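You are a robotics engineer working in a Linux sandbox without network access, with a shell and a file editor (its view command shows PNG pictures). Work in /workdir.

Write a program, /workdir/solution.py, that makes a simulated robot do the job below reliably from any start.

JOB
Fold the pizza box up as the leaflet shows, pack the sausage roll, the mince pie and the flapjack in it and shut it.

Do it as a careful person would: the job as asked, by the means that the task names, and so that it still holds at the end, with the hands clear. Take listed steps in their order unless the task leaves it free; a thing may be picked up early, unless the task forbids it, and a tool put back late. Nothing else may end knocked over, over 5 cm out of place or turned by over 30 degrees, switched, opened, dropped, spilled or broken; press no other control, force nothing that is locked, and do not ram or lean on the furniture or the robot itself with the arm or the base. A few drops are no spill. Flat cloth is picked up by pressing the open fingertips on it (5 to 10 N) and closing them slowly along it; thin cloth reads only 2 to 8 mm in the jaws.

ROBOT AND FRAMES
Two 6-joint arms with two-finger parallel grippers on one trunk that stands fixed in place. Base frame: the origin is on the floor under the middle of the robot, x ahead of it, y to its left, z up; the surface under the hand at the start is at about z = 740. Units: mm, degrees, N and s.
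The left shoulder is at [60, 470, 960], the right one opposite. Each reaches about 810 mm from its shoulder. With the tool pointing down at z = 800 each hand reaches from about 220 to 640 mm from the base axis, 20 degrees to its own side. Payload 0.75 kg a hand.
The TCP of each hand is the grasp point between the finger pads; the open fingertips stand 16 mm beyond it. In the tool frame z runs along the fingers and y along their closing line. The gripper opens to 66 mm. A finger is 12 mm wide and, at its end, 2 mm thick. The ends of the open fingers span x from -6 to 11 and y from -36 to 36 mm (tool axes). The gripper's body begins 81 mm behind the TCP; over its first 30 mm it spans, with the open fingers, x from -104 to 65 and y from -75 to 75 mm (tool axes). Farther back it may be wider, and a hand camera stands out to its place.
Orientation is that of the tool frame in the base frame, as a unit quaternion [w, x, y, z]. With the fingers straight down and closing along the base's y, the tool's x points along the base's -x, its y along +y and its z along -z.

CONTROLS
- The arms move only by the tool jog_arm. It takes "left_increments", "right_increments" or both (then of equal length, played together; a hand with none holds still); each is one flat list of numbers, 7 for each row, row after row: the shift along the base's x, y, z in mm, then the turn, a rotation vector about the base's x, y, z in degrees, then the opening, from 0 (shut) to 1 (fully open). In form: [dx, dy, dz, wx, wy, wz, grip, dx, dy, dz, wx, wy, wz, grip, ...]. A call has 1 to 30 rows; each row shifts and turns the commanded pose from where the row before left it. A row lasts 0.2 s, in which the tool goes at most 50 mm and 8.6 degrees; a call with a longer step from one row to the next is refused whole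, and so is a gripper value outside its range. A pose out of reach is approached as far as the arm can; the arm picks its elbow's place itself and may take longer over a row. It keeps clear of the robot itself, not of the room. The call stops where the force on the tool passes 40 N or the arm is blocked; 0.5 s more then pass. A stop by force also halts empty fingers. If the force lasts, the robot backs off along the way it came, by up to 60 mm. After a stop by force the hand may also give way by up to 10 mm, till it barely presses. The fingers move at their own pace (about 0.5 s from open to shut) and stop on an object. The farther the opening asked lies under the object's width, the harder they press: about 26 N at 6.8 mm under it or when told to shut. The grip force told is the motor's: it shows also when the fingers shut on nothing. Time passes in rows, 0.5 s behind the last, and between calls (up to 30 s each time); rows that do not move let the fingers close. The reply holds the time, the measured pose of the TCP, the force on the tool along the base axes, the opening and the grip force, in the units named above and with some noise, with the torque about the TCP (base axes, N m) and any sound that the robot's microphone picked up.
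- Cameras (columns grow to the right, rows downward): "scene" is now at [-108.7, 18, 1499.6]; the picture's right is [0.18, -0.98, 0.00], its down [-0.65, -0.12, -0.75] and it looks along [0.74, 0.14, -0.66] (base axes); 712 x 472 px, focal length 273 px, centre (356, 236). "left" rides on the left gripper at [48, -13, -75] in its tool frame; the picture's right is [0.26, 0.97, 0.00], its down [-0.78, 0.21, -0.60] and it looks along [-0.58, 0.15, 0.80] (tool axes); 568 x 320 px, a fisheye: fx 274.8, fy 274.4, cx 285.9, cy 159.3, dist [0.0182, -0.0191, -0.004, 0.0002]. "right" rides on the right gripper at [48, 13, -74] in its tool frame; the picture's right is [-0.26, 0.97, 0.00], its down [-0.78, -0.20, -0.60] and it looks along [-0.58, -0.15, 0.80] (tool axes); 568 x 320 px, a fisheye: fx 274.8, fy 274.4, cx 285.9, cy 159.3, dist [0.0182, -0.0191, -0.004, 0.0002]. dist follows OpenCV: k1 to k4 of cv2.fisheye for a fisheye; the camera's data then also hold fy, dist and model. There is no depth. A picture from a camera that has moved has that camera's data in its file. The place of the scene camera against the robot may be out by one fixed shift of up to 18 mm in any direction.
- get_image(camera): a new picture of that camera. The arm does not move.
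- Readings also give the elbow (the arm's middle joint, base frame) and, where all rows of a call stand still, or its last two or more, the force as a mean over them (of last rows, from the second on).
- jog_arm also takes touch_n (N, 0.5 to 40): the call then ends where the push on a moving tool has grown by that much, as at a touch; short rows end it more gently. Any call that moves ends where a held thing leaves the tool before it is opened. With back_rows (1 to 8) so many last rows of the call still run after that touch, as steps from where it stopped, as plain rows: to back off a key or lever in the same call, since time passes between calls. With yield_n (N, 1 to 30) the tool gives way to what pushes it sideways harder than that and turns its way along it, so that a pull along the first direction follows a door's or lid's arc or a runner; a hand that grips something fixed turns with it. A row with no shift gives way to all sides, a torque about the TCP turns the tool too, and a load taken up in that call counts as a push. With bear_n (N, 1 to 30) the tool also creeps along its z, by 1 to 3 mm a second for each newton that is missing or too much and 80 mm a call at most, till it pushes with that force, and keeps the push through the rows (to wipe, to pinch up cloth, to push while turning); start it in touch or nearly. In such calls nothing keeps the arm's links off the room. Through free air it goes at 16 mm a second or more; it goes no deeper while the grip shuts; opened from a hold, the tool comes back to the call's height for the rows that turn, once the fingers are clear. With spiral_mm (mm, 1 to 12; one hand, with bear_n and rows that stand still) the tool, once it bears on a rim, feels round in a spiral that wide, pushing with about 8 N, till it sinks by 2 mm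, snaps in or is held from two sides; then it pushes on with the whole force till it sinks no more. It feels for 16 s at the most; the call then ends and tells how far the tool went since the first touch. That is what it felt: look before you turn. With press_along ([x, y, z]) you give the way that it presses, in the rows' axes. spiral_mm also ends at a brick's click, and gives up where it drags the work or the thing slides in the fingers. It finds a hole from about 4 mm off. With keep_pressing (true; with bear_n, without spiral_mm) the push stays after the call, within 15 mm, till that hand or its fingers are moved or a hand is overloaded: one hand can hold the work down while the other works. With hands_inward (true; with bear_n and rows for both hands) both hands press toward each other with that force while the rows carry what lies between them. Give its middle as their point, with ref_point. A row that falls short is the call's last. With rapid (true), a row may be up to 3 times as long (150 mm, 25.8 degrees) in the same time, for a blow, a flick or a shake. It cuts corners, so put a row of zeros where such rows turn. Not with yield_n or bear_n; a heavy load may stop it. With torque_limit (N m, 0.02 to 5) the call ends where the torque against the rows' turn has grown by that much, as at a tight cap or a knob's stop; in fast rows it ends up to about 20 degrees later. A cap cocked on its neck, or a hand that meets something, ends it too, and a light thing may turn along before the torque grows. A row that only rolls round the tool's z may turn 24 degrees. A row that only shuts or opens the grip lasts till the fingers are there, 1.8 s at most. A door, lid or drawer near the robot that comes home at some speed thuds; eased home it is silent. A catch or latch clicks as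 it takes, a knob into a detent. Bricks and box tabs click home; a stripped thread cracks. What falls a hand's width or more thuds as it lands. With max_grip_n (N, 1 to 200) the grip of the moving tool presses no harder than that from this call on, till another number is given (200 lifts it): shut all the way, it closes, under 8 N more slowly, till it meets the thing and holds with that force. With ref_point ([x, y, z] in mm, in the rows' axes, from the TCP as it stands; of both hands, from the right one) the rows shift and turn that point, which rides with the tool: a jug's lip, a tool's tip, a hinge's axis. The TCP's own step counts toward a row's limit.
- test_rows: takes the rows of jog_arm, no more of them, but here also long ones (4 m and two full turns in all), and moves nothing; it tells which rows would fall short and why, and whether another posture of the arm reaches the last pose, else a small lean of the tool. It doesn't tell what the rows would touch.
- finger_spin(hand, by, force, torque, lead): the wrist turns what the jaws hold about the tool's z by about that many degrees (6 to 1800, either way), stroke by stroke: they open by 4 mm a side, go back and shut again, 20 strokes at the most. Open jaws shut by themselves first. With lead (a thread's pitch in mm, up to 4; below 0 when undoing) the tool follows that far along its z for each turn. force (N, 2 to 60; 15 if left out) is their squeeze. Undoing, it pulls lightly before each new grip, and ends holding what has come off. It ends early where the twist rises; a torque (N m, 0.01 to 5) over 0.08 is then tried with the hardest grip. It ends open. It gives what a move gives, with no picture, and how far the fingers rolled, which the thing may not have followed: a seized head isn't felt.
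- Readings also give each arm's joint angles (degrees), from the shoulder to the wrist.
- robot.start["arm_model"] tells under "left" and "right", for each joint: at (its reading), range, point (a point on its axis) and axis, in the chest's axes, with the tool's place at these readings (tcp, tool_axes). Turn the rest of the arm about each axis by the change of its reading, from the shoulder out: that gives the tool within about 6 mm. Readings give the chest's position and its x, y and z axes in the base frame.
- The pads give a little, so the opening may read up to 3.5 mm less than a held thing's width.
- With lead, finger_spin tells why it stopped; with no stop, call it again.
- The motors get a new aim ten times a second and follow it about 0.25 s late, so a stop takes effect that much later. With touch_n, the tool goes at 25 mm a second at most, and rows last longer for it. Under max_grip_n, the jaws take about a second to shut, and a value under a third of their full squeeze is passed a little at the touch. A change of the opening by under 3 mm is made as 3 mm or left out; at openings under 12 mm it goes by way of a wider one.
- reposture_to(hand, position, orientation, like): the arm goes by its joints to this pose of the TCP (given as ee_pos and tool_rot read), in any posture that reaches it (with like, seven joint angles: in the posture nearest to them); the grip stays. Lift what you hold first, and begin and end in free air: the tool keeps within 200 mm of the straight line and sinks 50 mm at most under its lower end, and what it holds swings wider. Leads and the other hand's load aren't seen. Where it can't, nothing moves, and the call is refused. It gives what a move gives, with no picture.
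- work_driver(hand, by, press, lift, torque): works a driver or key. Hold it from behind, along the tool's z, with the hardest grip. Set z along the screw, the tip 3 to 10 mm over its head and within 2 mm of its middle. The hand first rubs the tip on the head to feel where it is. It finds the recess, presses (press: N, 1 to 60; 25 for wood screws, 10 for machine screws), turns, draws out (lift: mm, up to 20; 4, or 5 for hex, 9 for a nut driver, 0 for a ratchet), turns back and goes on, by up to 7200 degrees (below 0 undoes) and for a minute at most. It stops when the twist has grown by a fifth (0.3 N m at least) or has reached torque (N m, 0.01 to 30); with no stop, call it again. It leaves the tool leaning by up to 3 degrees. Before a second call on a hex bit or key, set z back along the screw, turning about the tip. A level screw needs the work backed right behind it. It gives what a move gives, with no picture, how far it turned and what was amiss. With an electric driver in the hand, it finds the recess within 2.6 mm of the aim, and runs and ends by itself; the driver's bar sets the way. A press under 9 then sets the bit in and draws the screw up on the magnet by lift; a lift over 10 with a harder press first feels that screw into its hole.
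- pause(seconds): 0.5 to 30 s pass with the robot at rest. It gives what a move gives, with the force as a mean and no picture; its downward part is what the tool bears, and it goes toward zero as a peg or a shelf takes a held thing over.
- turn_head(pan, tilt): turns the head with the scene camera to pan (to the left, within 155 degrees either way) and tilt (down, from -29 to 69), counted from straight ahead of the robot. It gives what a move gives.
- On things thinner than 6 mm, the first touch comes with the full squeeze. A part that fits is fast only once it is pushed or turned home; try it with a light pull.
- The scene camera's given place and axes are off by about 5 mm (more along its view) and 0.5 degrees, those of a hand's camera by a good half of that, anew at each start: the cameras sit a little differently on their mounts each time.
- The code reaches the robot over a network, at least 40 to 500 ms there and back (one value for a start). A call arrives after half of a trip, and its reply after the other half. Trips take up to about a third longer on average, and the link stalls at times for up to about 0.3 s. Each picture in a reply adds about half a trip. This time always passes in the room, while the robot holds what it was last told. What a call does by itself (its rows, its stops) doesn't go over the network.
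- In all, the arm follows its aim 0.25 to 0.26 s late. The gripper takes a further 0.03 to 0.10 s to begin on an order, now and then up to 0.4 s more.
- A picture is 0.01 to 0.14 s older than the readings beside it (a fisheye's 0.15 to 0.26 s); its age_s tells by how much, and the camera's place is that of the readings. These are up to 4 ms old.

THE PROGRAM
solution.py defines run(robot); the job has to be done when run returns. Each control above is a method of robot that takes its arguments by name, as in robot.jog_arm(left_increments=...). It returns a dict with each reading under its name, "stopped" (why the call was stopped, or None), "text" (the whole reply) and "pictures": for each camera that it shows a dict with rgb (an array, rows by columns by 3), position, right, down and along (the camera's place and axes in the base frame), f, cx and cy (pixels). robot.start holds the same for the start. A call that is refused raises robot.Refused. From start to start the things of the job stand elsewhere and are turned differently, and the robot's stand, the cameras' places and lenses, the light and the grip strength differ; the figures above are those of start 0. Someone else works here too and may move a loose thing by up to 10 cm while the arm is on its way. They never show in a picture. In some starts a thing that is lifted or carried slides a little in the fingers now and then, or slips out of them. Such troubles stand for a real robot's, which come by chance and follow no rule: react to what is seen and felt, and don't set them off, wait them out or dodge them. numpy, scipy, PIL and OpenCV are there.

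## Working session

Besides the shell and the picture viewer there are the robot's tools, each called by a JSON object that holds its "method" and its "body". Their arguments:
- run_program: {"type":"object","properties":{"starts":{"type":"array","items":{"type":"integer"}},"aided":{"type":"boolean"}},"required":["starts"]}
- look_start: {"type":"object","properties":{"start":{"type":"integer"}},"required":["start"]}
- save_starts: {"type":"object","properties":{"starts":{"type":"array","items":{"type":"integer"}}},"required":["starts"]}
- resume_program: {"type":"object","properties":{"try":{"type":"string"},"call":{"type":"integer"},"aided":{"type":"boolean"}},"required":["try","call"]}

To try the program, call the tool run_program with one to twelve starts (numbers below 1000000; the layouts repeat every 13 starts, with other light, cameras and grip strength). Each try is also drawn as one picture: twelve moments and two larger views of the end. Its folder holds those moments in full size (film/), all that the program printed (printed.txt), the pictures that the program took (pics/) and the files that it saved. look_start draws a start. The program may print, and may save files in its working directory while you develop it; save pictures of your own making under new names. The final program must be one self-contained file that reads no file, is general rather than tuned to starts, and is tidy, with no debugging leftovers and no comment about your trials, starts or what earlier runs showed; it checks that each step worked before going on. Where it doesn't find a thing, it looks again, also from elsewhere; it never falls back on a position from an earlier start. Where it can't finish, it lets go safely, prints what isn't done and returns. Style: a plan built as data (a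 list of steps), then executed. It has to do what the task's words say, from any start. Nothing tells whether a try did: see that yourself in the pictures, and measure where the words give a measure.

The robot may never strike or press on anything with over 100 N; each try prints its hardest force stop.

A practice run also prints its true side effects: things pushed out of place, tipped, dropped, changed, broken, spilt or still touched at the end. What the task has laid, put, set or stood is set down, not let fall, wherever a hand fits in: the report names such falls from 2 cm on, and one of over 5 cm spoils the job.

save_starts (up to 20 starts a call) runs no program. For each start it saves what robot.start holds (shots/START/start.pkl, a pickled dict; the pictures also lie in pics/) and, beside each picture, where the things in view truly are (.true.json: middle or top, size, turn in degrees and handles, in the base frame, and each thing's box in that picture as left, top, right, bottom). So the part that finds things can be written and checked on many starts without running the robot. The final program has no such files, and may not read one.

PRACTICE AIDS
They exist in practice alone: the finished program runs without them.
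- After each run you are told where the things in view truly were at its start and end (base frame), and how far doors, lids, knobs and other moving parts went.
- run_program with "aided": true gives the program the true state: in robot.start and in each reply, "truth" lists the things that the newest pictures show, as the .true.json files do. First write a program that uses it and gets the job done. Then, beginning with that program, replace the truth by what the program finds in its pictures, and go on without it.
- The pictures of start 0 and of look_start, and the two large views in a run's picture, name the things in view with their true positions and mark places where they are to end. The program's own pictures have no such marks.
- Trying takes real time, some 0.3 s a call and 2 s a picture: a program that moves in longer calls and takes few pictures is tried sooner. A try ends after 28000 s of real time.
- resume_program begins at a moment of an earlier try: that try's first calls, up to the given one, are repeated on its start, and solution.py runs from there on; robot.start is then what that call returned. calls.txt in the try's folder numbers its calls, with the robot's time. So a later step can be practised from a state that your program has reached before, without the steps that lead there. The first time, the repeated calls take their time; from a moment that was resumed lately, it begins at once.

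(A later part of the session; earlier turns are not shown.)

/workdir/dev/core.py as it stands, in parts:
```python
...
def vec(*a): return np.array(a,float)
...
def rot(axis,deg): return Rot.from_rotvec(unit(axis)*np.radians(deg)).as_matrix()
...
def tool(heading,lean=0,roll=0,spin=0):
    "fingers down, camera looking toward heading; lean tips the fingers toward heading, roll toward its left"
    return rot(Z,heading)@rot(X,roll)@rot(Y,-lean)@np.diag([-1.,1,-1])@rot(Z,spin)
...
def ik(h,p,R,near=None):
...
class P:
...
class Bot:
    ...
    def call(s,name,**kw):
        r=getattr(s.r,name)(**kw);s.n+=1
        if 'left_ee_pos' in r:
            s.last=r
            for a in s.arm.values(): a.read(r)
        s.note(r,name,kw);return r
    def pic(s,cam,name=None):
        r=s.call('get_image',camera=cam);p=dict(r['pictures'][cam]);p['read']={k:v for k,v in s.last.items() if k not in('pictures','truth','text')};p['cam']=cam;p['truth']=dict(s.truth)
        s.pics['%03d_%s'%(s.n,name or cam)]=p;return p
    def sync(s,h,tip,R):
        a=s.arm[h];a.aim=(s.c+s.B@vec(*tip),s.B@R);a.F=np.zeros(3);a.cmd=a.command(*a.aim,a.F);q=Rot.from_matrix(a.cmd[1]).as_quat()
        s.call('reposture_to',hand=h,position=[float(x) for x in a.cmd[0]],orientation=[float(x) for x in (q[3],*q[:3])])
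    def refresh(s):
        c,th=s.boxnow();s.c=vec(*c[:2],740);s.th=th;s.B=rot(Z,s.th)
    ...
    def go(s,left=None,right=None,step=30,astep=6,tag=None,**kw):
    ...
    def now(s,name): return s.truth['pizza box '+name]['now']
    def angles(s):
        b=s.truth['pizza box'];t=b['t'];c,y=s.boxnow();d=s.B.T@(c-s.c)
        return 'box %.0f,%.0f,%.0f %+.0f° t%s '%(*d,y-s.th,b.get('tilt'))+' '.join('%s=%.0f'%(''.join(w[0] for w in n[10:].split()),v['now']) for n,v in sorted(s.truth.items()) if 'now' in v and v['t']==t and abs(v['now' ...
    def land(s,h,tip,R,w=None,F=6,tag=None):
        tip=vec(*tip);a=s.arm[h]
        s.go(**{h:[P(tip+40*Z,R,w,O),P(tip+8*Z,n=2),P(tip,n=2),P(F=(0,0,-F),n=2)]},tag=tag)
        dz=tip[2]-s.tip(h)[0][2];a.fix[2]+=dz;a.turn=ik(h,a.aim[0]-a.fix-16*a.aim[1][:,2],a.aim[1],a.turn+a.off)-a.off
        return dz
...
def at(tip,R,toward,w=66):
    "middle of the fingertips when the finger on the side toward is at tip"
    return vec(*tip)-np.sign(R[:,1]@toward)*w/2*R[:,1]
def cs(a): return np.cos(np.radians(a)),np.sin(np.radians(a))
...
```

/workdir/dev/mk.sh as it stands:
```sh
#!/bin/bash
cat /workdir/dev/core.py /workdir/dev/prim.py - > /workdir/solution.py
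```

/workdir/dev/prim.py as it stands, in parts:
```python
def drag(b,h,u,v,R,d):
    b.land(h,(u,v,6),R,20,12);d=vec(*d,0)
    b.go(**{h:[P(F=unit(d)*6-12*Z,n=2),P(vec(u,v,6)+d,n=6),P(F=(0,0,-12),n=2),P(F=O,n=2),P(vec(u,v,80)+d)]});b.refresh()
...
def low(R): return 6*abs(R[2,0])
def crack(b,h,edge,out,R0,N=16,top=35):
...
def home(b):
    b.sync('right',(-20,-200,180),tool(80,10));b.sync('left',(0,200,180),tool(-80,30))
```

View /workdir/pics/leaf2.png

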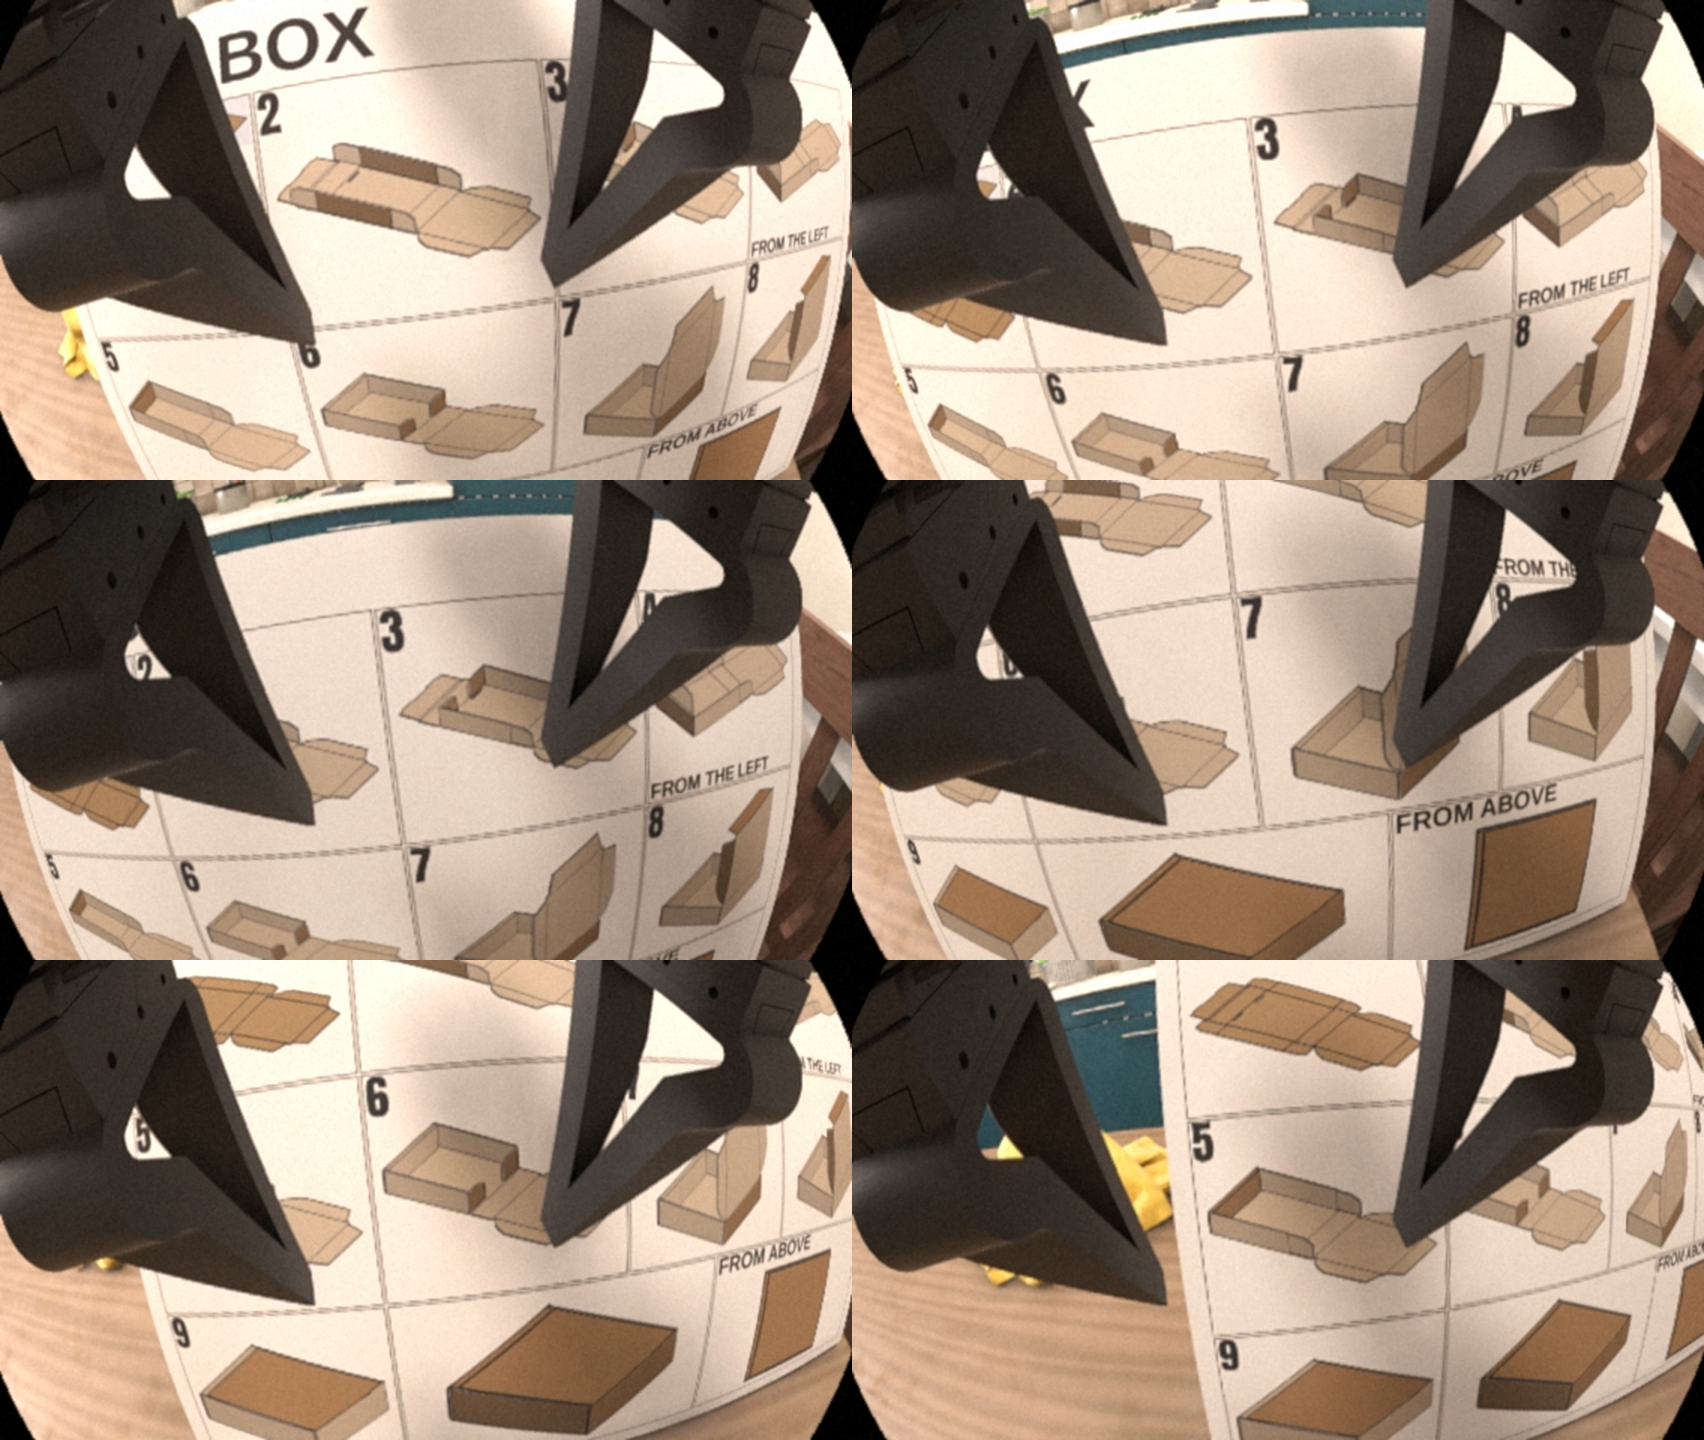

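View /workdir/pics/leaf.png

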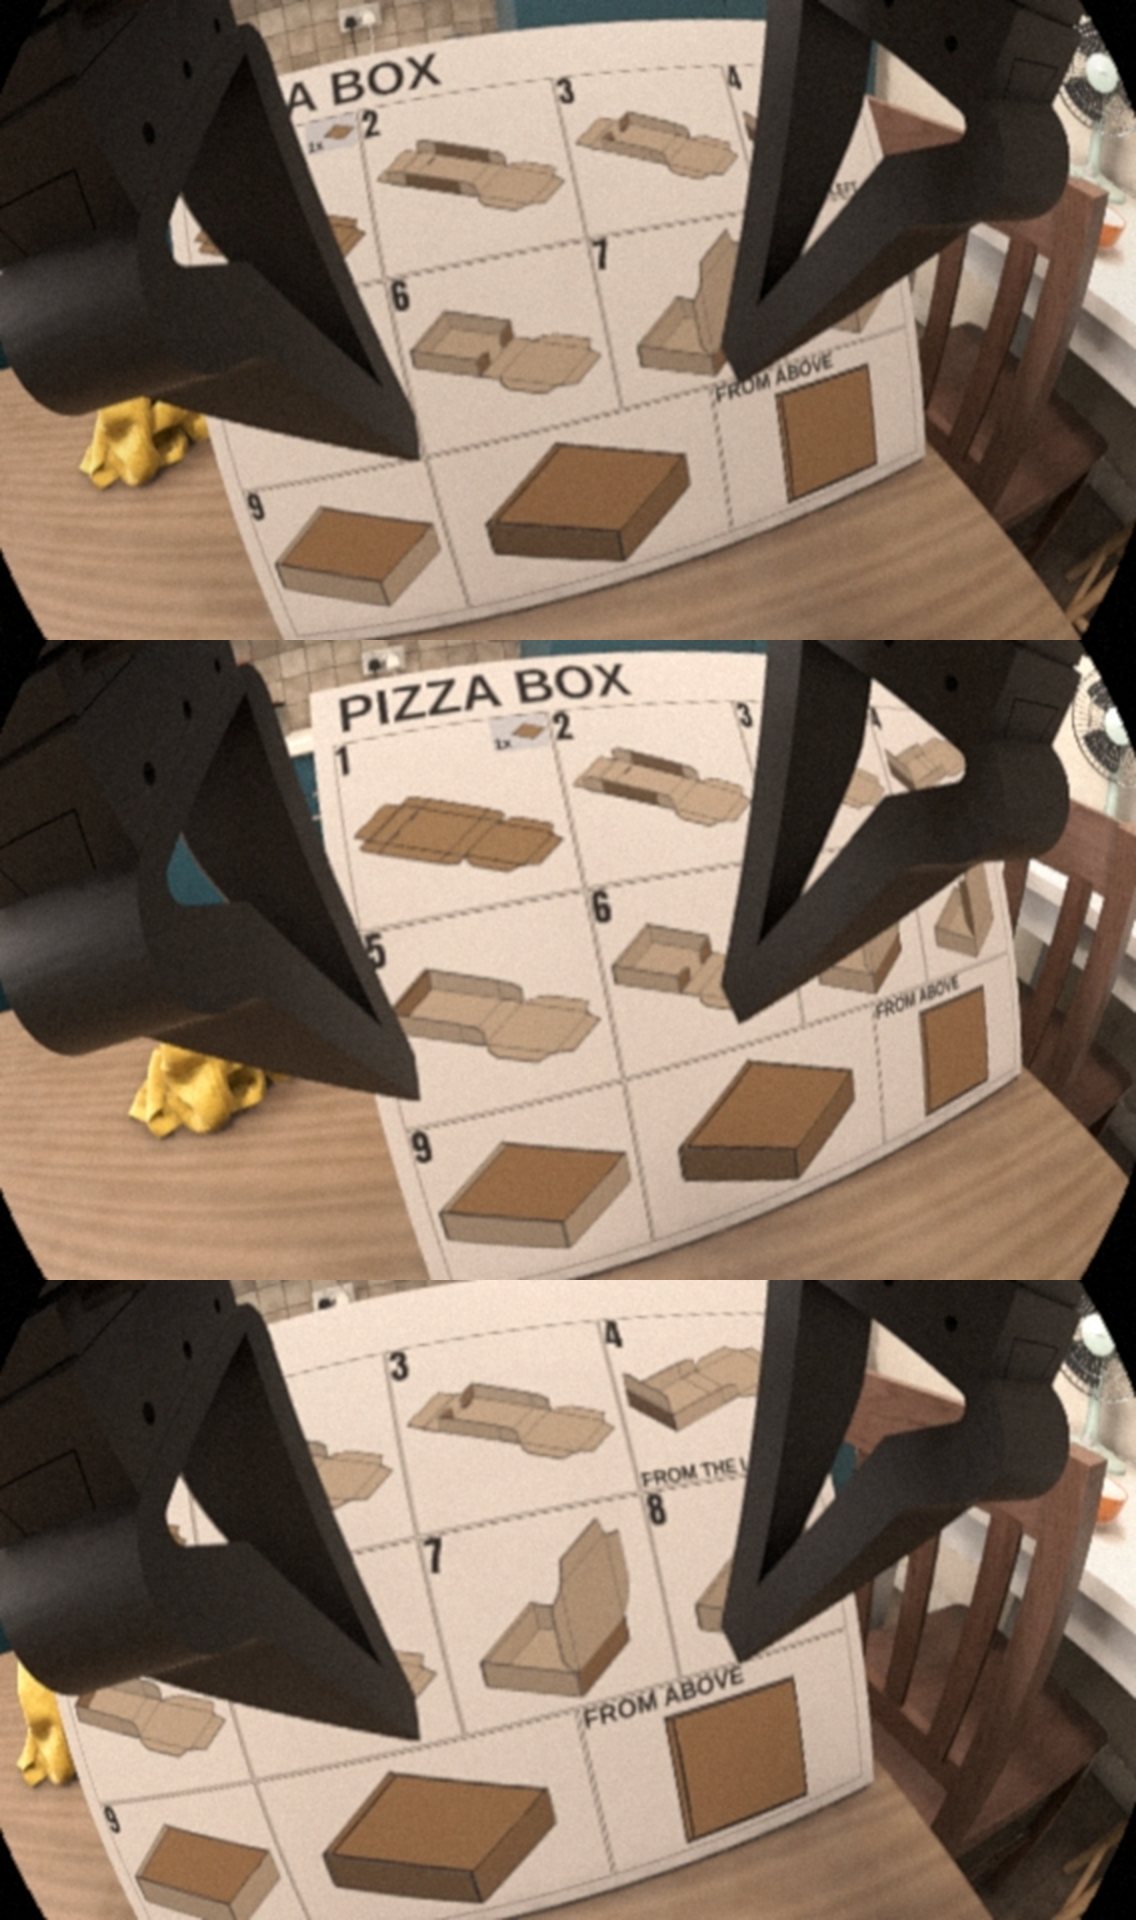

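```bash
cd /workdir; cat runs/027_start4/printed.txt | cut -c1-220; cat dev/cal1.py; cat dev/fit0.py
```

```text
level -2.3999999999999995 [-1.3 -0.8 -0.8  0.9]
#11 pinch r [-96.9 -46.4   2.5] e [-1.5 -1.4 -1. ] F [-4 -4 24] w 58.2 15.8 box -1,0,1 +0° t0 
#12 roll r [-91.8 -49.7  18.1] e [-2.6 -4.7 -2.1] F [-10 -11  29] w 51.0 10.2 box -1,0,1 +0° t0 rs=43
box 8,4,2 -1° t0 rs=16
dz -0.8663945414601439
#16 under r [-86.1 -45.3  14.6] e [-5.1 -0.3 -2.1] F [-6 -6  3] w 66.0 0.6 box 0,0,1 +0° t0 rs=16
#17 crease l [18.7 52.8  5.9] e [-1.3 -2.2 -0.1] F [-3  5 21] w 19.8 1.0 box 2,-1,1 +1° t0 rbe=-8 rfe=-8 rs=140
#17 crease r [-23.  -46.2  32.2] e [ 2.  -1.2  3.7] F [-10  -7  18] w 66.0 0.5 box 2,-1,1 +1° t0 rbe=-8 rfe=-8 rs=140
box 2,-1,1 +2° t0 rbe=-26 rfe=-26 rs=145
box 3,-1,1 +2° t0 rbe=-26 rfe=-26 rs=146
box 3,-1,1 +2° t0 rbe=-26 rfe=-26 rs=146
box 3,-1,1 +2° t0 rbe=-26 rfe=-26 rs=146
box 4,-1,1 +2° t0 rbe=-26 rfe=-27 rs=145
box 4,-1,1 +2° t0 rbe=-26 rfe=-27 rs=145
   back box 3,0,2 +2° t0 rbe=-12 rfe=-12 rs=87
level -2.3999999999999995 [-0.5 -0.3 -0.3  1.7]
#30 pinch r [ 96.8 -50.3   3.8] e [ 1.4 -5.3 -1.2] F [5 3 9] w 50.1 7.0 box -4,0,1 -0° t0 rfe=-12 rs=87
#31 roll r [ 82.6 -45.9  18.7] e [-3.4 -0.9 -0.7] F [7 3 9] w 38.4 0.0 box -16,-5,1 -2° t0 ls=1 rfe=-12 rs=87
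  #32 right hand out of reach, approached as far as the arm can: row 5 (row 5: the arm can't take that pose from this posture; short by 23.0 mm and 4.0 degrees)
box -22,-7,1 -2° t0 ls=1 rfe=-12 rs=87
level 0.40000000000000036 [-1.  -0.3 -0.2 -0.3 -0.2 -0.1  0.   1.1]
#42 pinch r [ 90.  -44.3   3.1] e [-5.4  0.7 -1.9] F [ 3  2 12] w 40.8 4.1 box 1,3,1 +0° t0 lbe=1 rfe=-12 rs=87
  #43 right hand out of reach, approached as far as the arm can: row 7 (row 7: joint 6 at its end (1 is at the shoulder); short by 4.0 mm and 6.0 degrees)
#43 roll r [ 81.1 -38.7  17.2] e [0. 0. 0.] F [4 0 8] w 38.1 0.1 box -6,-0,1 +0° t0 lbe=1 rbe=-12 rfe=-12 rs=87
  JOINT LIMIT right [  36.1   34.5  109.9  114.     6.5 -175.6]
  JOINT LIMIT right [  36.1   34.9  110.2  114.     6.3 -175.6]
  JOINT LIMIT right [  36.1   34.5  109.9  114.     6.5 -175.6]
  JOINT LIMIT right [  36.1   34.1  109.7  114.1    6.7 -175.6]
box -23,3,2 +0° t0 lbe=1 rfe=-12 rs=86
  #45 stopped in row 8 (right hand): the force on the tool passed its limit at 40 N (the readings are from after the stop); the commanded pose is now the measured one
level 0.40000000000000036 [-0.4 -0.3 -0.1 -0.2 -0.2 -0.   0.4  1.1]
#54 pinch r [ 87.5 -38.7   1. ] e [-7.9  6.3 -4.1] F [-4 -1 24] w 42.3 5.2 box 3,3,1 -0° t0 lbe=1 rbe=-12 rfe=-12 rs=86
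  #55 right hand out of reach, approached as far as the arm can: row 6 (row 6: the arm can't take that pose from this posture; short by 13.0 mm and 4.0 degrees)
#55 roll r [ 79.1 -38.   13.2] e [0. 0. 0.] F [3 2 8] w 39.3 0.1 box -2,-4,1 -1° t0 lbe=1 rbe=-12 rfe=-12 rs=86
box -12,-11,2 -1° t0 lbe=1 rfe=-12 rs=86
  #58 stopped in row 10 (right hand): the force on the tool passed its limit at 40 N (the readings are from after the stop); the commanded pose is now the measured one
dz -0.9547672995000589
#59 under r [ 81.9 -45.   14.2] e [ 0.9  0.  -3.8] F [11  5 -5] w 66.0 0.1 box 6,-2,1 +2° t0 lbe=1 rbe=-12 rfe=-12 rs=86
#60 crease l [-6.3 56.7  8. ] e [13.7  1.7  2. ] F [-1  1 -1] w 19.5 0.0 box 6,-2,2 +2° t0 lbe=1 rbe=-12 rfe=-12 rs=86
#60 crease r [ 13.1 -43.8  16.8] e [-11.9   1.2 -11.6] F [0 0 4] w 66.0 0.0 box 6,-2,2 +2° t0 lbe=1 rbe=-12 rfe=-12 rs=86
box 6,-2,1 +2° t0 lbe=1 rbe=-12 rfe=-12 rs=86
   back box 6,-2,2 +2° t0 lbe=1 rbe=-12 rfe=-12 rs=86
MARK 63 [ 374. -113.  740.] 0.0
import sys;sys.path.insert(0,'/workdir/dev')
from dv import *
from core import *
import fit0
from scipy.optimize import least_squares
np.set_printoptions(precision=2,suppress=True,linewidth=170)
POLY=[[(0,181.6),(24,181.6)],[(29,184.6),(60,184.6)],[(65,181.6),(75.6,181.6),(78.7,139)],[(85,142.1),(114,142.1),(124.3,122.2),(124.3,86)],[(126.4,82),(126.4,-82)],[(124.7,-86),(124.7,-115.4),(114.6,-135.9),(85,-135.9)],
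 [(82,-139),(92.1,-144.6),(104,-158.9),(114.2,-178.4),(114.2,-274.2),(82,-287.3)],[(71.5,-298),(60.5,-332.3),(0,-332.3)]]
P,N,I=fit0.samples(POLY)
pics,cur=pickle.load(open('dev/cal4.pkl','rb'));c,y=boxpose(truth(4));c=vec(c[0],c[1],740)
Rb=Rot.from_euler('z',y).as_matrix()
def grav(h,q):
    p,R,Pj,A=chain(h,q);m=[0,.8,.4,.3,.2,.6];cm=[Pj[0],(Pj[1]+Pj[2])/2,(Pj[2]+Pj[3])/2,(Pj[3]+Pj[4])/2,(Pj[4]+Pj[5])/2,Pj[5]]
    return np.array([sum(A[j]@np.cross(cm[k]-Pj[j],vec(0,0,-9.81*m[k])) for k in range(j,6)) for j in range(6)])/1000
D={h:[] for h in HANDS};prev={}
for k,(p,q) in enumerate(zip(pics,cur)):
    h=p['cam'];qq=joints(p['read'],h);dr=np.sign(qq-prev.get(h,qq));prev[h]=qq
    if k in (2,12): continue
    x,m,n,ok,r=fit0.track(q,P,N,(3,3));good=np.where(ok)[0][np.abs(r)<1]
    pe,Re=pose(p['read'],h);qq=ik(h,pe,Re,qq)
    cp=Re.T@(Rb@p['position']+c-pe);cR=Re.T@Rb@np.c_[p['right'],p['down'],p['along']]
    D[h].append(dict(p=p,q=qq,dr=dr,g=grav(h,qq),cp=cp,cR=cR,P=P[good]@Rb.T+c,m=m[good],n=n[good],F=np.array(p['read'][h+'_force'])))
def cam(h,d,z,e=0):
    pt,Rt=fk(h,d['q']+z[:6]+z[12:18]*d['g']+z[18:24]*d['dr']+e);C=Rt@from_rotvec(z[9:12])@d['cR']
    return dict(d['p'],position=pt+Rt@(d['cp']+z[6:9])+z[24:27],right=C[:,0],down=C[:,1],along=C[:,2])
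for h in HANDS:
  for name,sg,sb in (('off',1e-4,1e-4),('sag',.5,1e-4),('sag+bl',.5,.5)):
    sig=np.r_[[5]*6,[2]*3,[.3]*3,[sg]*6,[sb]*6,[.5]*3]
    def res(d,z,e=0): return ((project(cam(h,d,z,e),d['P'])-d['m'])*d['n']).sum(1)
    f=lambda z:np.concatenate([res(d,z*sig)/np.sqrt(len(d['P']))*4 for d in D[h]]+[z])
    z=least_squares(f,np.zeros(27)).x*sig
    print(h,name,'rms px',np.array([np.sqrt(np.mean(res(d,z)**2)) for d in D[h]]));print('   ',z[:6],z[6:12],z[12:18],z[18:24])
    if name!='off':
      for d in D[h]:
        e=least_squares(lambda e:np.r_[res(d,z,e)/np.sqrt(len(d['P']))*30,e/.3],np.zeros(6)).x
        if name=='sag':print('      e',e,'dTCP',jac(h,d['q'])[:3]@np.radians(e),np.sqrt(np.mean(res(d,z,e)**2)).round(2),d['dr'])
import sys;sys.path.insert(0,'/workdir/dev')
from dv import *
import core
from scipy.optimize import least_squares
from scipy.ndimage import map_coordinates,gaussian_filter,minimum_filter
# half outline polylines (u>=0), walking from the front to the back
POLY=[[(0,182),(24,182)],[(28,185),(61,185)],[(65,182),(77,182),(80,139)],[(85,140),(114,140),(125,120),(125,86)],[(127,82),(127,-82)],[(125,-86),(125,-115),(114,-134),(85,-134)],
 [(80,-137),(92,-146),(103,-159),(113,-178),(113,-276),(80,-290)],[(75,-297),(61,-331),(0,-331)]]
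def samples(poly,gap=4):
    P=[];N=[];I=[];k=0
    for pl in poly:
        for j in range(len(pl)-1):
            a,b=np.array(pl[j],float),np.array(pl[j+1],float);L=np.linalg.norm(b-a);n=max(2,int(L/gap));d=(b-a)/L
            for t in (np.arange(n)+.5)/n:
                if min(t,1-t)*L<1.5: continue
                for s in (1,-1):
                    P.append([s*(a+t*(b-a))[0],(a+t*(b-a))[1],3]);N.append([-s*d[1],d[0],0]);I.append((k+j,t,s))
        k+=len(pl)
    return np.array(P),np.array(N),I
def moved(p,x):
    R=Rot.from_rotvec(x[3:]/100).as_matrix();q=dict(p);q['position']=p['position']+x[:3]
    for k in ('right','down','along'): q[k]=R@p[k]
    return q
def find(p,P,N,rng):
    g=gaussian_filter(p['rgb'].astype(float)@[.2,.8,0],.7);dark=minimum_filter(g,5)<70
    a=project(p,P);T=np.cross(N,[0,0,1]);t=project(p,P+T)-a;t/=np.linalg.norm(t,axis=1)[:,None];n=np.c_[t[:,1],-t[:,0]];n*=np.sign(((project(p,P+N)-a)*n).sum(1))[:,None]
    s=np.arange(-rng-2,rng+2.1,.5);Q=a[:,None]+s[None,:,None]*n[:,None]
    v=map_coordinates(np.log(g+5),[Q[...,1],Q[...,0]],order=1,cval=np.nan);dk=map_coordinates(dark*1.,[Q[...,1],Q[...,0]],order=1,cval=1)>0
    d=v[:,:-4]-v[:,4:];d[dk[:,:-4]|dk[:,4:]]=0;d=np.nan_to_num(d);i=d[:,1:-1].argmax(1)+1;r=np.arange(len(i))
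    c=d[r,i];l=d[r,i-1];h=d[r,i+1];off=s[2:-2][i]+.25*np.clip((l-h)/(l-2*c+h-1e-9),-1,1)
    ok=(c>.07)&(l>0)&(h>0)&(c>=l)&(c>=h)
    return a+off[:,None]*n,n,ok
def track(p,P,N,rngs=(25,15,8,4,3)):
    x=np.zeros(6)
    for rng in rngs:
        m,n,ok=find(moved(p,x),P,N,rng)
        f=lambda x:np.r_[((project(moved(p,x),P[ok])-m[ok])*n[ok]).sum(1),x*.05]
        x=least_squares(f,x,loss='cauchy',f_scale=max(.5,rng/6)).x
    r=f(x)[:-6]
    return x,m,n,ok,r
def inbox(p,c,y):
    R=Rot.from_euler('z',-y).as_matrix();q=dict(p);q['position']=R@(p['position']-[c[0],c[1],740])
    for k in ('right','down','along'): q[k]=R@p[k]
    return q
if __name__=='__main__':
    o=pickle.load(open('runs/004_start4/out.pkl','rb'));c,y=boxpose(truth(4));print(c,np.degrees(y))
    pics=[inbox(p,c,y) for p in o['pics'].values()]
    V=np.array([v for pl in POLY for v in pl],float);V0=V.copy()
    def polys(V):
        out=[];k=0
        for pl in POLY: out.append(V[k:k+len(pl)]);k+=len(pl)
        return out
    cur=list(pics)
    for it in range(3):
        P,N,I=samples(polys(V));obs=[]
        for k,p in enumerate(cur):
            x,m,n,ok,r=track(p,P,N,(25,15,8,4,3) if it==0 else (5,3));cur[k]=moved(p,x);obs.append((m,n,ok))
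        i0=np.array([i[0] for i in I]);t=np.array([i[1] for i in I])[:,None];s=np.array([i[2] for i in I])
        def f(z):
            W=z[:V.size].reshape(-1,2);Pp=W[i0]*(1-t)+W[i0+1]*t;Pp=np.c_[Pp[:,0]*s,Pp[:,1],0*s+3]
            res=[((project(moved(p,z[V.size+6*k:V.size+6*k+6]),Pp[ok])-m[ok])*n[ok]).sum(1) for k,(p,(m,n,ok)) in enumerate(zip(cur,obs))]
            return np.concatenate(res+[(W-V0).ravel()*.3,z[V.size:]*.02])
        z=least_squares(f,np.r_[V.ravel(),np.zeros(6*len(cur))],loss='soft_l1',f_scale=.5,max_nfev=12).x
        V=z[:V.size].reshape(-1,2);cur=[moved(p,z[V.size+6*k:V.size+6*k+6]) for k,p in enumerate(cur)]
        print('rms',np.median(np.abs(f(z))))
    for pl in polys(V): print(pl.round(1).tolist())
    acc=0;w=0
    for p,q in zip(pics,cur):
        Rp=np.c_[p['right'],p['down'],p['along']];Rq=np.c_[q['right'],q['down'],q['along']];dR=Rq@Rp.T
        pe,Re=core.pose(p['read'],p['cam']);pe=pe-[c[0],c[1],740]
        print(p['cam'][0],core.joints(p['read'],p['cam']).round(),'dTCP',q['position']+dR@(pe-p['position'])-pe,'drot tool',Re.T@core.rotvec(dR))
        im=rectify(q,[0,0],0,s=3,z=3).astype(float);g=cv2.erode(im[...,1],np.ones((15,15)))>75
        ww=g*np.exp(-((np.mgrid[150:-150:-1/3,200:-350:-1/3]-q['position'][:2,None,None])**2).sum(0)/150**2)/q['position'][2]**3
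        acc=acc+im*ww[...,None];w=w+ww[...,None]
    im=(acc/(w+1e-30)).astype(np.uint8).copy()
    for u in range(-150,151,10): cv2.line(im,(0,(150-u)*3),(8 if u%50 else 20,(150-u)*3),(0,0,255))
    for v in range(-350,201,10): cv2.line(im,((200-v)*3,0),((200-v)*3,8 if v%50 else 20),(0,0,255))
    Image.fromarray(im).save('pics/mosaic.png');pickle.dump((pics,cur),open('dev/cal4.pkl','wb'))
```

```bash
cd /workdir; cat >> dev/prim.py <<'E'
def check(b,h,tip,R):
    "print the joint solution for a box-frame pose"
    Rw=b.B@R;q=ik(h,b.c+b.B@vec(*tip)-16*Rw[:,2],Rw);return q
def sweep(b,h,p,out,R,L,hold_h,hold_tip,hold_R,top=150,holds=1,r=None,F=8,start=17,tag='crease'):
    "p: point of the hinge; L: width of the flap"
    p=vec(*p);r=r or L-15
    b.land(hold_h,hold_tip,hold_R,20,20)
    nrm=lambda a:-out*cs(a)[1]+Z*cs(a)[0]
    def arc(a,r,f=0): return P(at(p+r*(out*cs(a)[0]+Z*cs(a)[1])+1.5*Z-2*nrm(a),R,out),R,66,f*nrm(a))
    T=lambda r,z:at(p+out*r+Z*(z+low(R)),R,out)
    b.land(h,T(L+9,0),R,66,5)
    b.go(**{h:[P(F=O),P(T(L+9,4),n=2),P(T(L-1,4),n=2),P(T(r+1,5),n=2)]},tag='under')
    A=np.arange(start,top+1,7);f=lambda a:min(1,(a-10)/35)*F
    b.go(**{h:[arc(a,r,f(a)) for a in A],hold_h:[P(F=out*f(a)*cs(a)[1]*.8-20*Z) for a in A]},tag=tag)
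    for _ in range(holds): b.call('pause',seconds=30)
    print(b.angles())
    A=np.arange(top-10,50,-10);g=lambda a:max(0,(F-1)*(1-(top-a)/63))
    b.go(**{h:[arc(a,r,g(a)) for a in A]+[arc(55,L-5),arc(75,110)],hold_h:[P(F=out*g(a)*cs(a)[1]*.8-20*Z) for a in A]+[P(F=O,n=2),P(vec(*hold_tip)+100*Z-hold_R[:,2]*30)]});print('   back',b.angles());b.refresh()
def tilt(b,hg,tip,R,hp,ptip,Rp,p,out,top=45,F=3):
    tip=vec(*tip);p=vec(*p)+1.5*Z;k=np.cross(out,Z)
    b.go(**{hg:[P(tip+70*Z,R,44,O),P(tip,n=3)]})
    if hp: b.land(hp,ptip,Rp,4,22)
    b.go(**{hg:[P(w=0),P(n=3)]},tag='grip')
    wp=lambda a,f:P(p+rot(k,-a)@(tip-p),rot(k,-a)@R,0,rot(k,-a)@Z*f)
    b.go(**{hg:[wp(a,F*min(1,a/15)) for a in range(5,top+1,5)]},tag='tilt')
    b.go(**{hg:[wp(a,0) for a in range(top-5,-1,-5)]+[P(w=44),P(n=2),P(tip+80*Z)]})
    if hp: b.go(**{hp:[P(F=O,n=2),P(vec(*ptip)+100*Z-Rp[:,2]*30)]})
    print('   back',b.angles());b.refresh()
E
cat > /tmp/t.py <<'E'
import sys;sys.path.insert(0,'/workdir/dev')
from core import *
c=vec(410,-100,740)
def q(h,tip,R): 
    r=ik(h,c+vec(*tip)-16*R[:,2],R);return None if r is None else r.round()
for lean,roll in((15,18),(30,18),(0,18),(0,25),(10,25)):
  R=tool(90,lean,roll);print(lean,roll,[q('right',at(vec(u,-45,z),R,X),R) for u,z in((135,0),(81,30),(55,15))])
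for name,tip,R,p,out in(('far',(-81,-45,22),tool(90,15),(81,0,0),X),('front',(-81,-45,22),tool(90,30),(0,86,0),Y),('nearwing',(81,-45,22),tool(90,0),(-81,0,0),-X)):
  k=np.cross(out,Z);print(name,[q('right',vec(*p)+rot(k,-a)@(vec(*tip)-p),rot(k,-a)@R) for a in(0,20,45)])
print(q('left',(81,55,4),tool(-65,40)),q('left',(0,86,4),tool(-65,30)))
E
python /tmp/t.py
```

```text
15 18 [array([ 27.,  65.,  42.,  22.,  83., -65.]), array([ 30.,  49.,  66.,  23.,  73., -66.]), array([ 32.,  47.,  75.,  24.,  67., -67.])]
30 18 [array([ 23.,  59.,  58.,  37.,  71., -77.]), array([ 25.,  46.,  78.,  39.,  64., -80.]), array([ 27.,  44.,  85.,  41.,  59., -83.])]
0 18 [None, array([ 35.,  56.,  51.,  10.,  87., -57.]), array([ 36.,  53.,  62.,  11.,  80., -57.])]
0 25 [None, array([ 33.,  64.,  37.,  14., 100., -57.]), array([ 35.,  58.,  52.,  14.,  91., -57.])]
10 25 [None, array([ 30.,  57.,  51.,  21.,  88., -61.]), array([ 32.,  53.,  62.,  22.,  81., -63.])]
far [array([ 45.,  27., 113.,  21.,  31., -62.]), array([ 37.,  31.,  95.,  27.,  64., -64.]), array([ 29.,  49.,  60.,  35., 103., -56.])]
front [array([  39.,   26.,  122.,   63.,   26., -108.]), array([ 48.,  24., 106.,  10.,  43., -48.]), array([ 58.,  38.,  73.,  -8.,  82., -30.])]
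nearwing [array([ 37.,  50.,  65.,   0.,  65., -53.]), array([ 44.,  34.,  88., -19.,  45., -34.]), array([ 56.,  21., 110., -65.,  41.,  15.])]
[ 46.  58.  65.  33.  22. -45.] [ 52.  47.  82.  18.  22. -28.]
```

```bash
cd /workdir; dev/mk.sh <<'E'
def exp(b):
    home(b)
    drag(b,'left',-10,40,tool(-75,35),(13,-38));b.go(left=P((10,140,100)))
    for _ in range(3):
        if b.now('right side')<8: crack(b,'right',(-126.4,-45,0),-X,tool(90,10))
    sweep(b,'right',(-81.4,-45,0),-X,tool(90,15,-18),45,'left',(20,55,6),tool(-80,40),150,3)
    print('MARK',b.n)
    tilt(b,'right',(-82,-45,20),tool(90,15),'left',(81,55,5),tool(-70,30),(81.4,0,0),X,50)
    print('MARK',b.n)
    if b.now('left side')>8:
        sweep(b,'right',(81.4,-45,0),X,tool(90,25,18),45,'left',(-20,55,6),tool(-80,40),150,3)
    b.pic('scene');print('MARK',b.n,b.c,b.th)
E
```

```text
(no output)
```

{"method": "run_program", "body": {"starts": [4], "aided": true}}

```text
start 4: the program ran to its end; ended at 258 s after 36 calls; force stops 0; side effects: none; picture: runs/028_start4/film.png
truly, at the start (base frame, mm): pizza box middle [397.0, -62.0, 742.0], turned 180.0 degrees; sausage roll middle [317.0, 378.0, 759.0], turned -167.0 degrees; pizza box inside top [397.0, -63.0, 743.0], turned 180.0 degrees; mince pie middle [330.0, 294.0, 759.0], turned -171.0 degrees; flapjack middle [343.0, 210.0, 757.0], turned -176.0 degrees; pizza box right front ear middle [294.0, 51.0, 742.0], turned to 0.0 degrees (shut 90.0, open 0.0); pizza box right side middle [293.0, -61.0, 742.0], turned to -0.0 degrees (shut 90.0, open 0.0); pizza box front wall middle [398.0, 48.0, 742.0], turned to -0.0 degrees (shut 90.0, open 0.0); pizza box wall top middle [398.0, 74.0, 742.0], turned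 to 0.0 degrees (shut 90.0, open 0.0); pizza box inner wall middle [398.0, 99.0, 742.0], turned to 0.0 degrees (shut 90.0, open 0.0); slate board middle [330.0, 294.0, 744.0], turned -171.0 degrees; pizza box right back ear middle [293.0, -170.0, 742.0], turned to -0.0 degrees (shut 90.0, open 0.0); pizza box back wall middle [397.0, -171.0, 742.0], turned to -0.0 degrees (shut 90.0, open 0.0); pizza box left front ear middle [502.0, 49.0, 742.0], turned to 0.0 degrees (shut 90.0, open 0.0); pizza box left side middle [501.0, -62.0, 742.0], turned to -0.0 degrees (shut 90.0, open 0.0); pizza box left back ear middle [501.0, -171.0, 742.0], turned to -0.0 degrees (shut 90.0, open 0.0)
truly, at the end (base frame, mm): pizza box middle [427.0, -94.0, 742.0], turned 177.0 degrees; sausage roll middle [317.0, 378.0, 759.0], turned -167.0 degrees; pizza box inside top [427.0, -95.0, 743.0], turned 177.0 degrees; mince pie middle [330.0, 294.0, 759.0], turned -171.0 degrees; flapjack middle [343.0, 210.0, 757.0], turned -176.0 degrees; pizza box left side middle [513.0, -97.0, 764.0], turned to 80.4 degrees (shut 90.0, open 0.0); pizza box left back ear middle [508.0, -206.0, 764.0], turned to -1.4 degrees (shut 90.0, open 0.0); pizza box right front ear middle [344.0, 22.0, 764.0], turned to -11.1 degrees (shut 90.0, open 0.0); pizza box front wall middle [432.0, 16.0, 742.0], turned to 0.0 degrees (shut 90.0, open 0.0); pizza box wall top middle [434.0, 42.0, 742.0], turned to 0.0 degrees (shut 90.0, open 0.0); pizza box right side middle [345.0, -90.0, 764.0], turned to 86.5 degrees (shut 90.0, open 0.0); pizza box inner wall middle [435.0, 67.0, 742.0], turned to -0.0 degrees (shut 90.0, open 0.0); pizza box left front ear middle [518.0, 14.0, 764.0], turned to -1.4 degrees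 (shut 90.0, open 0.0); pizza box back wall middle [422.0, -203.0, 742.0], turned to -0.0 degrees (shut 90.0, open 0.0); pizza box left lid wing middle [512.0, -314.0, 742.0], turned to 1.4 degrees (shut 90.0, open 0.0); pizza box right back ear middle [335.0, -198.0, 764.0], turned to -11.1 degrees (shut 90.0, open 0.0)
truly, parts that move: pizza box right front ear turns from 90 (shut) to 0 (open) degrees: 0 at the start, -24.8 to 0 on the way, -11.1 at the end; pizza box right side turns from 90 (shut) to 0 (open) degrees: -0 at the start, -0 to 144.9 on the way, 86.5 at the end; pizza box front wall turns from 90 (shut) to 0 (open) degrees: -0 at the start, -0 to 4.6 on the way, 0 at the end; pizza box wall top turns from 90 (shut) to 0 (open) degrees: 0 at the start, 0 to 0 on the way, 0 at the end; pizza box inner wall turns from 90 (shut) to 0 (open) degrees: 0 at the start, 0 to 0 on the way, -0 at the end; pizza box right back ear turns from 90 (shut) to 0 (open) degrees: -0 at the start, -24.8 to -0 on the way, -11.1 at the end; pizza box back wall turns from 90 (shut) to 0 (open) degrees: -0 at the start, -0 to 4.9 on the way, -0 at the end; pizza box left front ear turns from 90 (shut) to 0 (open) degrees: 0 at the start, -1.6 to 1.3 on the way, -1.4 at the end
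level -2.3999999999999995 [-1.3 -0.8 -0.7  1.1]
#11 pinch r [-96.5 -46.5   2.4] e [-1.1 -1.5 -1.1] F [-5 -3 23] w 57.6 15.6 box -1,-0,1 +0° t0 
#12 roll r [-93.8 -48.8  17.2] e [-4.8 -3.8 -2.8] F [-8 -7 26] w 46.8 9.7 box 1,0,1 -0° t0 rs=40
box 13,4,2 -1° t0 rs=17
#16 under r [-86.7 -45.6  14.9] e [-5.7 -0.6 -1.8] F [-7 -5  5] w 66.0 0.2 box 0,0,1 +0° t0 rs=17
#17 crease l [19.1 52.5  6. ] e [-0.9 -2.5 -0. ] F [ 0  3 20] w 19.8 0.5 box 2,-1,1 +1° t0 rbe=-8 rfe=-8 rs=140
#17 crease r [-21.8 -47.2  32.2] e [ 3.3 -2.2  3.8] F [-7 -6 17] w 66.0 0.0 box 2,-1,1 +1° t0 rbe=-8 rfe=-8 rs=140
box 3,-1,1 +2° t0 rbe=-25 rfe=-25 rs=145
   back box 3,0,2 +2° t0 rbe=-11 rfe=-11 rs=86
MARK 21
#24 grip r [-80.6 -47.1  19.2] e [ 1.4 -2.1 -0.8] F [-1 -1  2] w 1.8 32.8 box 0,0,2 +0° t0 rbe=-11 rfe=-11 rs=89
#25 tilt r [-13.1 -49.5 131.6] e [-3.6 -4.5 -7. ] F [-22 -12  -5] w 1.8 33.1 box 31,6,63 -0° t43 bw=5 fw=5 ls=43 rbe=-11 rfe=-11 rs=97
   back box 3,4,2 -0° t0 fw=1 lfe=1 ls=14 rbe=-11 rfe=-11 rs=86
MARK 27
#30 under r [ 89.  -48.6  23.7] e [ 7.9 -3.6  6.1] F [19  8 -4] w 66.0 0.4 box -1,-1,1 -1° t0 fw=1 lfe=1 llw=1 ls=22 rbe=-11 rfe=-11 rs=86
#31 crease l [-22.4  50.9   5.6] e [-2.4 -4.1 -0.4] F [-6  1 20] w 19.8 1.3 box -3,-2,1 -2° t0 ls=135 rbe=-11 rfe=-11 rs=86
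#31 crease r [ 27.2 -44.7  35.3] e [2.1 0.3 6.8] F [11  5  5] w 66.0 0.0 box -3,-2,1 -2° t0 ls=135 rbe=-11 rfe=-11 rs=86
box -3,-2,1 -3° t0 lbe=-2 lfe=-2 ls=135 rbe=-11 rfe=-11 rs=86
   back box -4,-2,2 -3° t0 lbe=-1 lfe=-1 llw=1 ls=80 rbe=-11 rfe=-11 rs=86
MARK 36 [427. -94. 740.] -2.9312026130558735
```

```bash
cd /workdir; cat >> dev/prim.py <<'E'
def other(h): return 'left' if h=='right' else 'right'
def hold(b,h,u,v,F=20):
    R=tool(-80,40) if h=='left' else tool(80,35)
    b.land(h,(u,v,6),R,20,F);b.held=(h,vec(u,v,6),R)
def unhold(b):
    h,tip,R=b.held;b.go(**{h:[P(F=O,n=2),P(tip+100*Z-R[:,2]*40)]})
def ear(b,s,e,holds=1,N=20):
    "s: side (+1 far), e: end (+1 front)"
    h='left' if e>0 else 'right';R=tool(-90*e,19);inn=-s*X;out=e*Y;p0=vec(s*82.5,e*83.2,0)
    def W(p,q,z=20,f=O,w=66): return P(at(p0+inn*p+out*q+z*Z,R,inn,w),R,w,f)
    b.go(**{h:[W(-28,28,75),W(-28,28)]},tag='beside')
    b.go(**{h:[W(0,28,f=inn*2),W(18,24,f=inn*1.5-out)]},step=12,tag='60')
    b.go(**{h:[W(30,10,f=-out*2),W(32,-10,f=-out*2),W(33,-27,f=-out-inn)]},step=12,tag='140')
    b.go(**{h:[P(w=0,F=O),P(n=4)]},max_grip_n=N,tag='pinch')
    for _ in range(holds): b.call('pause',seconds=30)
    b.go(**{h:[P(w=66),P(n=2),W(33,-27,85)]},max_grip_n=200,tag='off')
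E
dev/mk.sh <<'E'
def exp(b):
    b.sync('right',(-20,-150,150),tool(80,20));b.sync('left',(0,150,150),tool(-80,30));b.refresh()
    hold(b,'right',0,-45)
    ear(b,-1,1,0);ear(b,1,1,1);unhold(b);b.go(left=P((0,170,130),tool(-90,25)));b.pic('left')
    print('MARK',b.n,b.c,b.th)
E
```

```text
(no output)
```

{"method": "resume_program", "body": {"try": "028_start4", "call": 36, "aided": true}}

```text
start 4: the program ran to its end; ended at 275 s after 8 calls; force stops 1, the hardest at 40 N; side effects: bake box is still touched; bake box right front ear is still touched; picture: runs/029_start4/film.png
truly, at the start (base frame, mm): pizza box middle [397.0, -62.0, 742.0], turned 180.0 degrees; sausage roll middle [317.0, 378.0, 759.0], turned -167.0 degrees; pizza box inside top [397.0, -63.0, 743.0], turned 180.0 degrees; mince pie middle [330.0, 294.0, 759.0], turned -171.0 degrees; flapjack middle [343.0, 210.0, 757.0], turned -176.0 degrees; pizza box right front ear middle [294.0, 51.0, 742.0], turned to 0.0 degrees (shut 90.0, open 0.0); pizza box right side middle [293.0, -61.0, 742.0], turned to -0.0 degrees (shut 90.0, open 0.0); pizza box front wall middle [398.0, 48.0, 742.0], turned to -0.0 degrees (shut 90.0, open 0.0); pizza box wall top middle [398.0, 74.0, 742.0], turned to 0.0 degrees (shut 90.0, open 0.0); pizza box inner wall middle [398.0, 99.0, 742.0], turned to 0.0 degrees (shut 90.0, open 0.0); slate board middle [330.0, 294.0, 744.0], turned -171.0 degrees; pizza box right back ear middle [293.0, -170.0, 742.0], turned to -0.0 degrees (shut 90.0, open 0.0); pizza box back wall middle [397.0, -171.0, 742.0], turned to -0.0 degrees (shut 90.0, open 0.0); pizza box left front ear middle [502.0, 49.0, 742.0], turned to 0.0 degrees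 (shut 90.0, open 0.0); pizza box left side middle [501.0, -62.0, 742.0], turned to -0.0 degrees (shut 90.0, open 0.0); pizza box left back ear middle [501.0, -171.0, 742.0], turned to -0.0 degrees (shut 90.0, open 0.0)
truly, at the end (base frame, mm): pizza box middle [445.0, -115.0, 759.0], turned 174.0 degrees; sausage roll middle [317.0, 378.0, 759.0], turned -167.0 degrees; pizza box inside top [445.0, -117.0, 761.0], turned 174.0 degrees; mince pie middle [330.0, 294.0, 759.0], turned -171.0 degrees; flapjack middle [343.0, 210.0, 757.0], turned -176.0 degrees; pizza box right front ear middle [394.0, -3.0, 794.0], turned to 19.2 degrees (shut 90.0, open 0.0); pizza box back wall middle [433.0, -222.0, 743.0], turned to 4.9 degrees (shut 90.0, open 0.0); pizza box right side middle [373.0, -110.0, 780.0], turned to 114.2 degrees (shut 90.0, open 0.0); pizza box right back ear middle [357.0, -216.0, 764.0], turned to -11.1 degrees (shut 90.0, open 0.0); pizza box left side middle [534.0, -128.0, 780.0], turned to 69.7 degrees (shut 90.0, open 0.0); pizza box left back ear middle [522.0, -235.0, 762.0], turned to 0.1 degrees (shut 90.0, open 0.0); pizza box front wall middle [457.0, -8.0, 774.0], turned to -7.6 degrees (shut 90.0, open 0.0); pizza box wall top middle [460.0, 18.0, 775.0], turned to 0.3 degrees (shut 90.0, open 0.0); pizza box inner wall middle [463.0, 43.0, 777.0], turned to 1.2 degrees (shut 90.0, open 0.0); pizza box lid middle [422.0, -326.0, 742.0], turned to 4.5 degrees (shut 90.0, open 0.0); pizza box left lid wing middle [516.0, -339.0, 742.0], turned to 1.4 degrees (shut 90.0, open 0.0)
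truly, parts that move: pizza box right front ear turns from 90 (shut) to 0 (open) degrees: 0 at the start, -24.8 to 24.4 on the way, 19.2 at the end; pizza box right side turns from 90 (shut) to 0 (open) degrees: -0 at the start, -0 to 144.9 on the way, 114.2 at the end; pizza box front wall turns from 90 (shut) to 0 (open) degrees: -0 at the start, -10.3 to 4.6 on the way, -7.6 at the end; pizza box wall top turns from 90 (shut) to 0 (open) degrees: 0 at the start, 0 to 4.5 on the way, 0.3 at the end; pizza box inner wall turns from 90 (shut) to 0 (open) degrees: 0 at the start, 0 to 4.1 on the way, 1.2 at the end; pizza box right back ear turns from 90 (shut) to 0 (open) degrees: -0 at the start, -24.8 to -0 on the way, -11.1 at the end; pizza box back wall turns from 90 (shut) to 0 (open) degrees: -0 at the start, -0 to 4.9 on the way, 4.9 at the end; pizza box left front ear turns from 90 (shut) to 0 (open) degrees: 0 at the start, -1.6 to 1.3 on the way, -1.4 at the end
#4 beside l [-143.9  109.5   21.4] e [-0.4 -1.7  1.4] F [ 1 -1  3] w 66.0 0.0 box 1,1,1 +0° t0 lbe=-1 ls=80 rbe=-11 rfe=-11 rs=86
#5 60 l [-96.1 110.2  21. ] e [1.4 3.  1. ] F [-11  13   8] w 65.1 0.2 box 1,1,3 +0° t1 bw=1 fw=-5 iw=2 lbe=-1 ls=80 rbe=-11 rfe=23 rs=104 wt=2
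  #6 stopped in row 6 (left hand): the force on the tool passed its limit at 40 N (the readings are from after the stop); the commanded pose is now the measured one
#6 140 l [-63.   93.3  20.7] e [0. 0. 0.] F [ 7 -8  1] w 65.7 0.0 box 23,-18,5 -3° t2 bw=2 fw=-10 iw=4 lbe=-1 ls=80 rbe=-11 rfe=24 rs=114 wt=4
#7 pinch l [-59.6  97.1  20.4] e [ 3.4  3.9 -0.3] F [ 5 -3 -1] w 0.6 0.5 box 2,-13,5 +1° t2 bw=2 fw=-10 iw=4 lbe=-1 lfe=-1 ls=80 rbe=-11 rfe=23 rs=114 wt=3
#8 off l [-67.8  89.3  52.2] e [ 14.7  33.1 -32.8] F [  6   4 -17] w 66.0 0.0 box 19,-20,19 -3° t9 bw=5 fw=-8 iw=1 llw=1 ls=70 l=4 rbe=-11 rfe=19 rs=114
EXIT UNREACHABLE left [518.9  -1.1 817.5]
```

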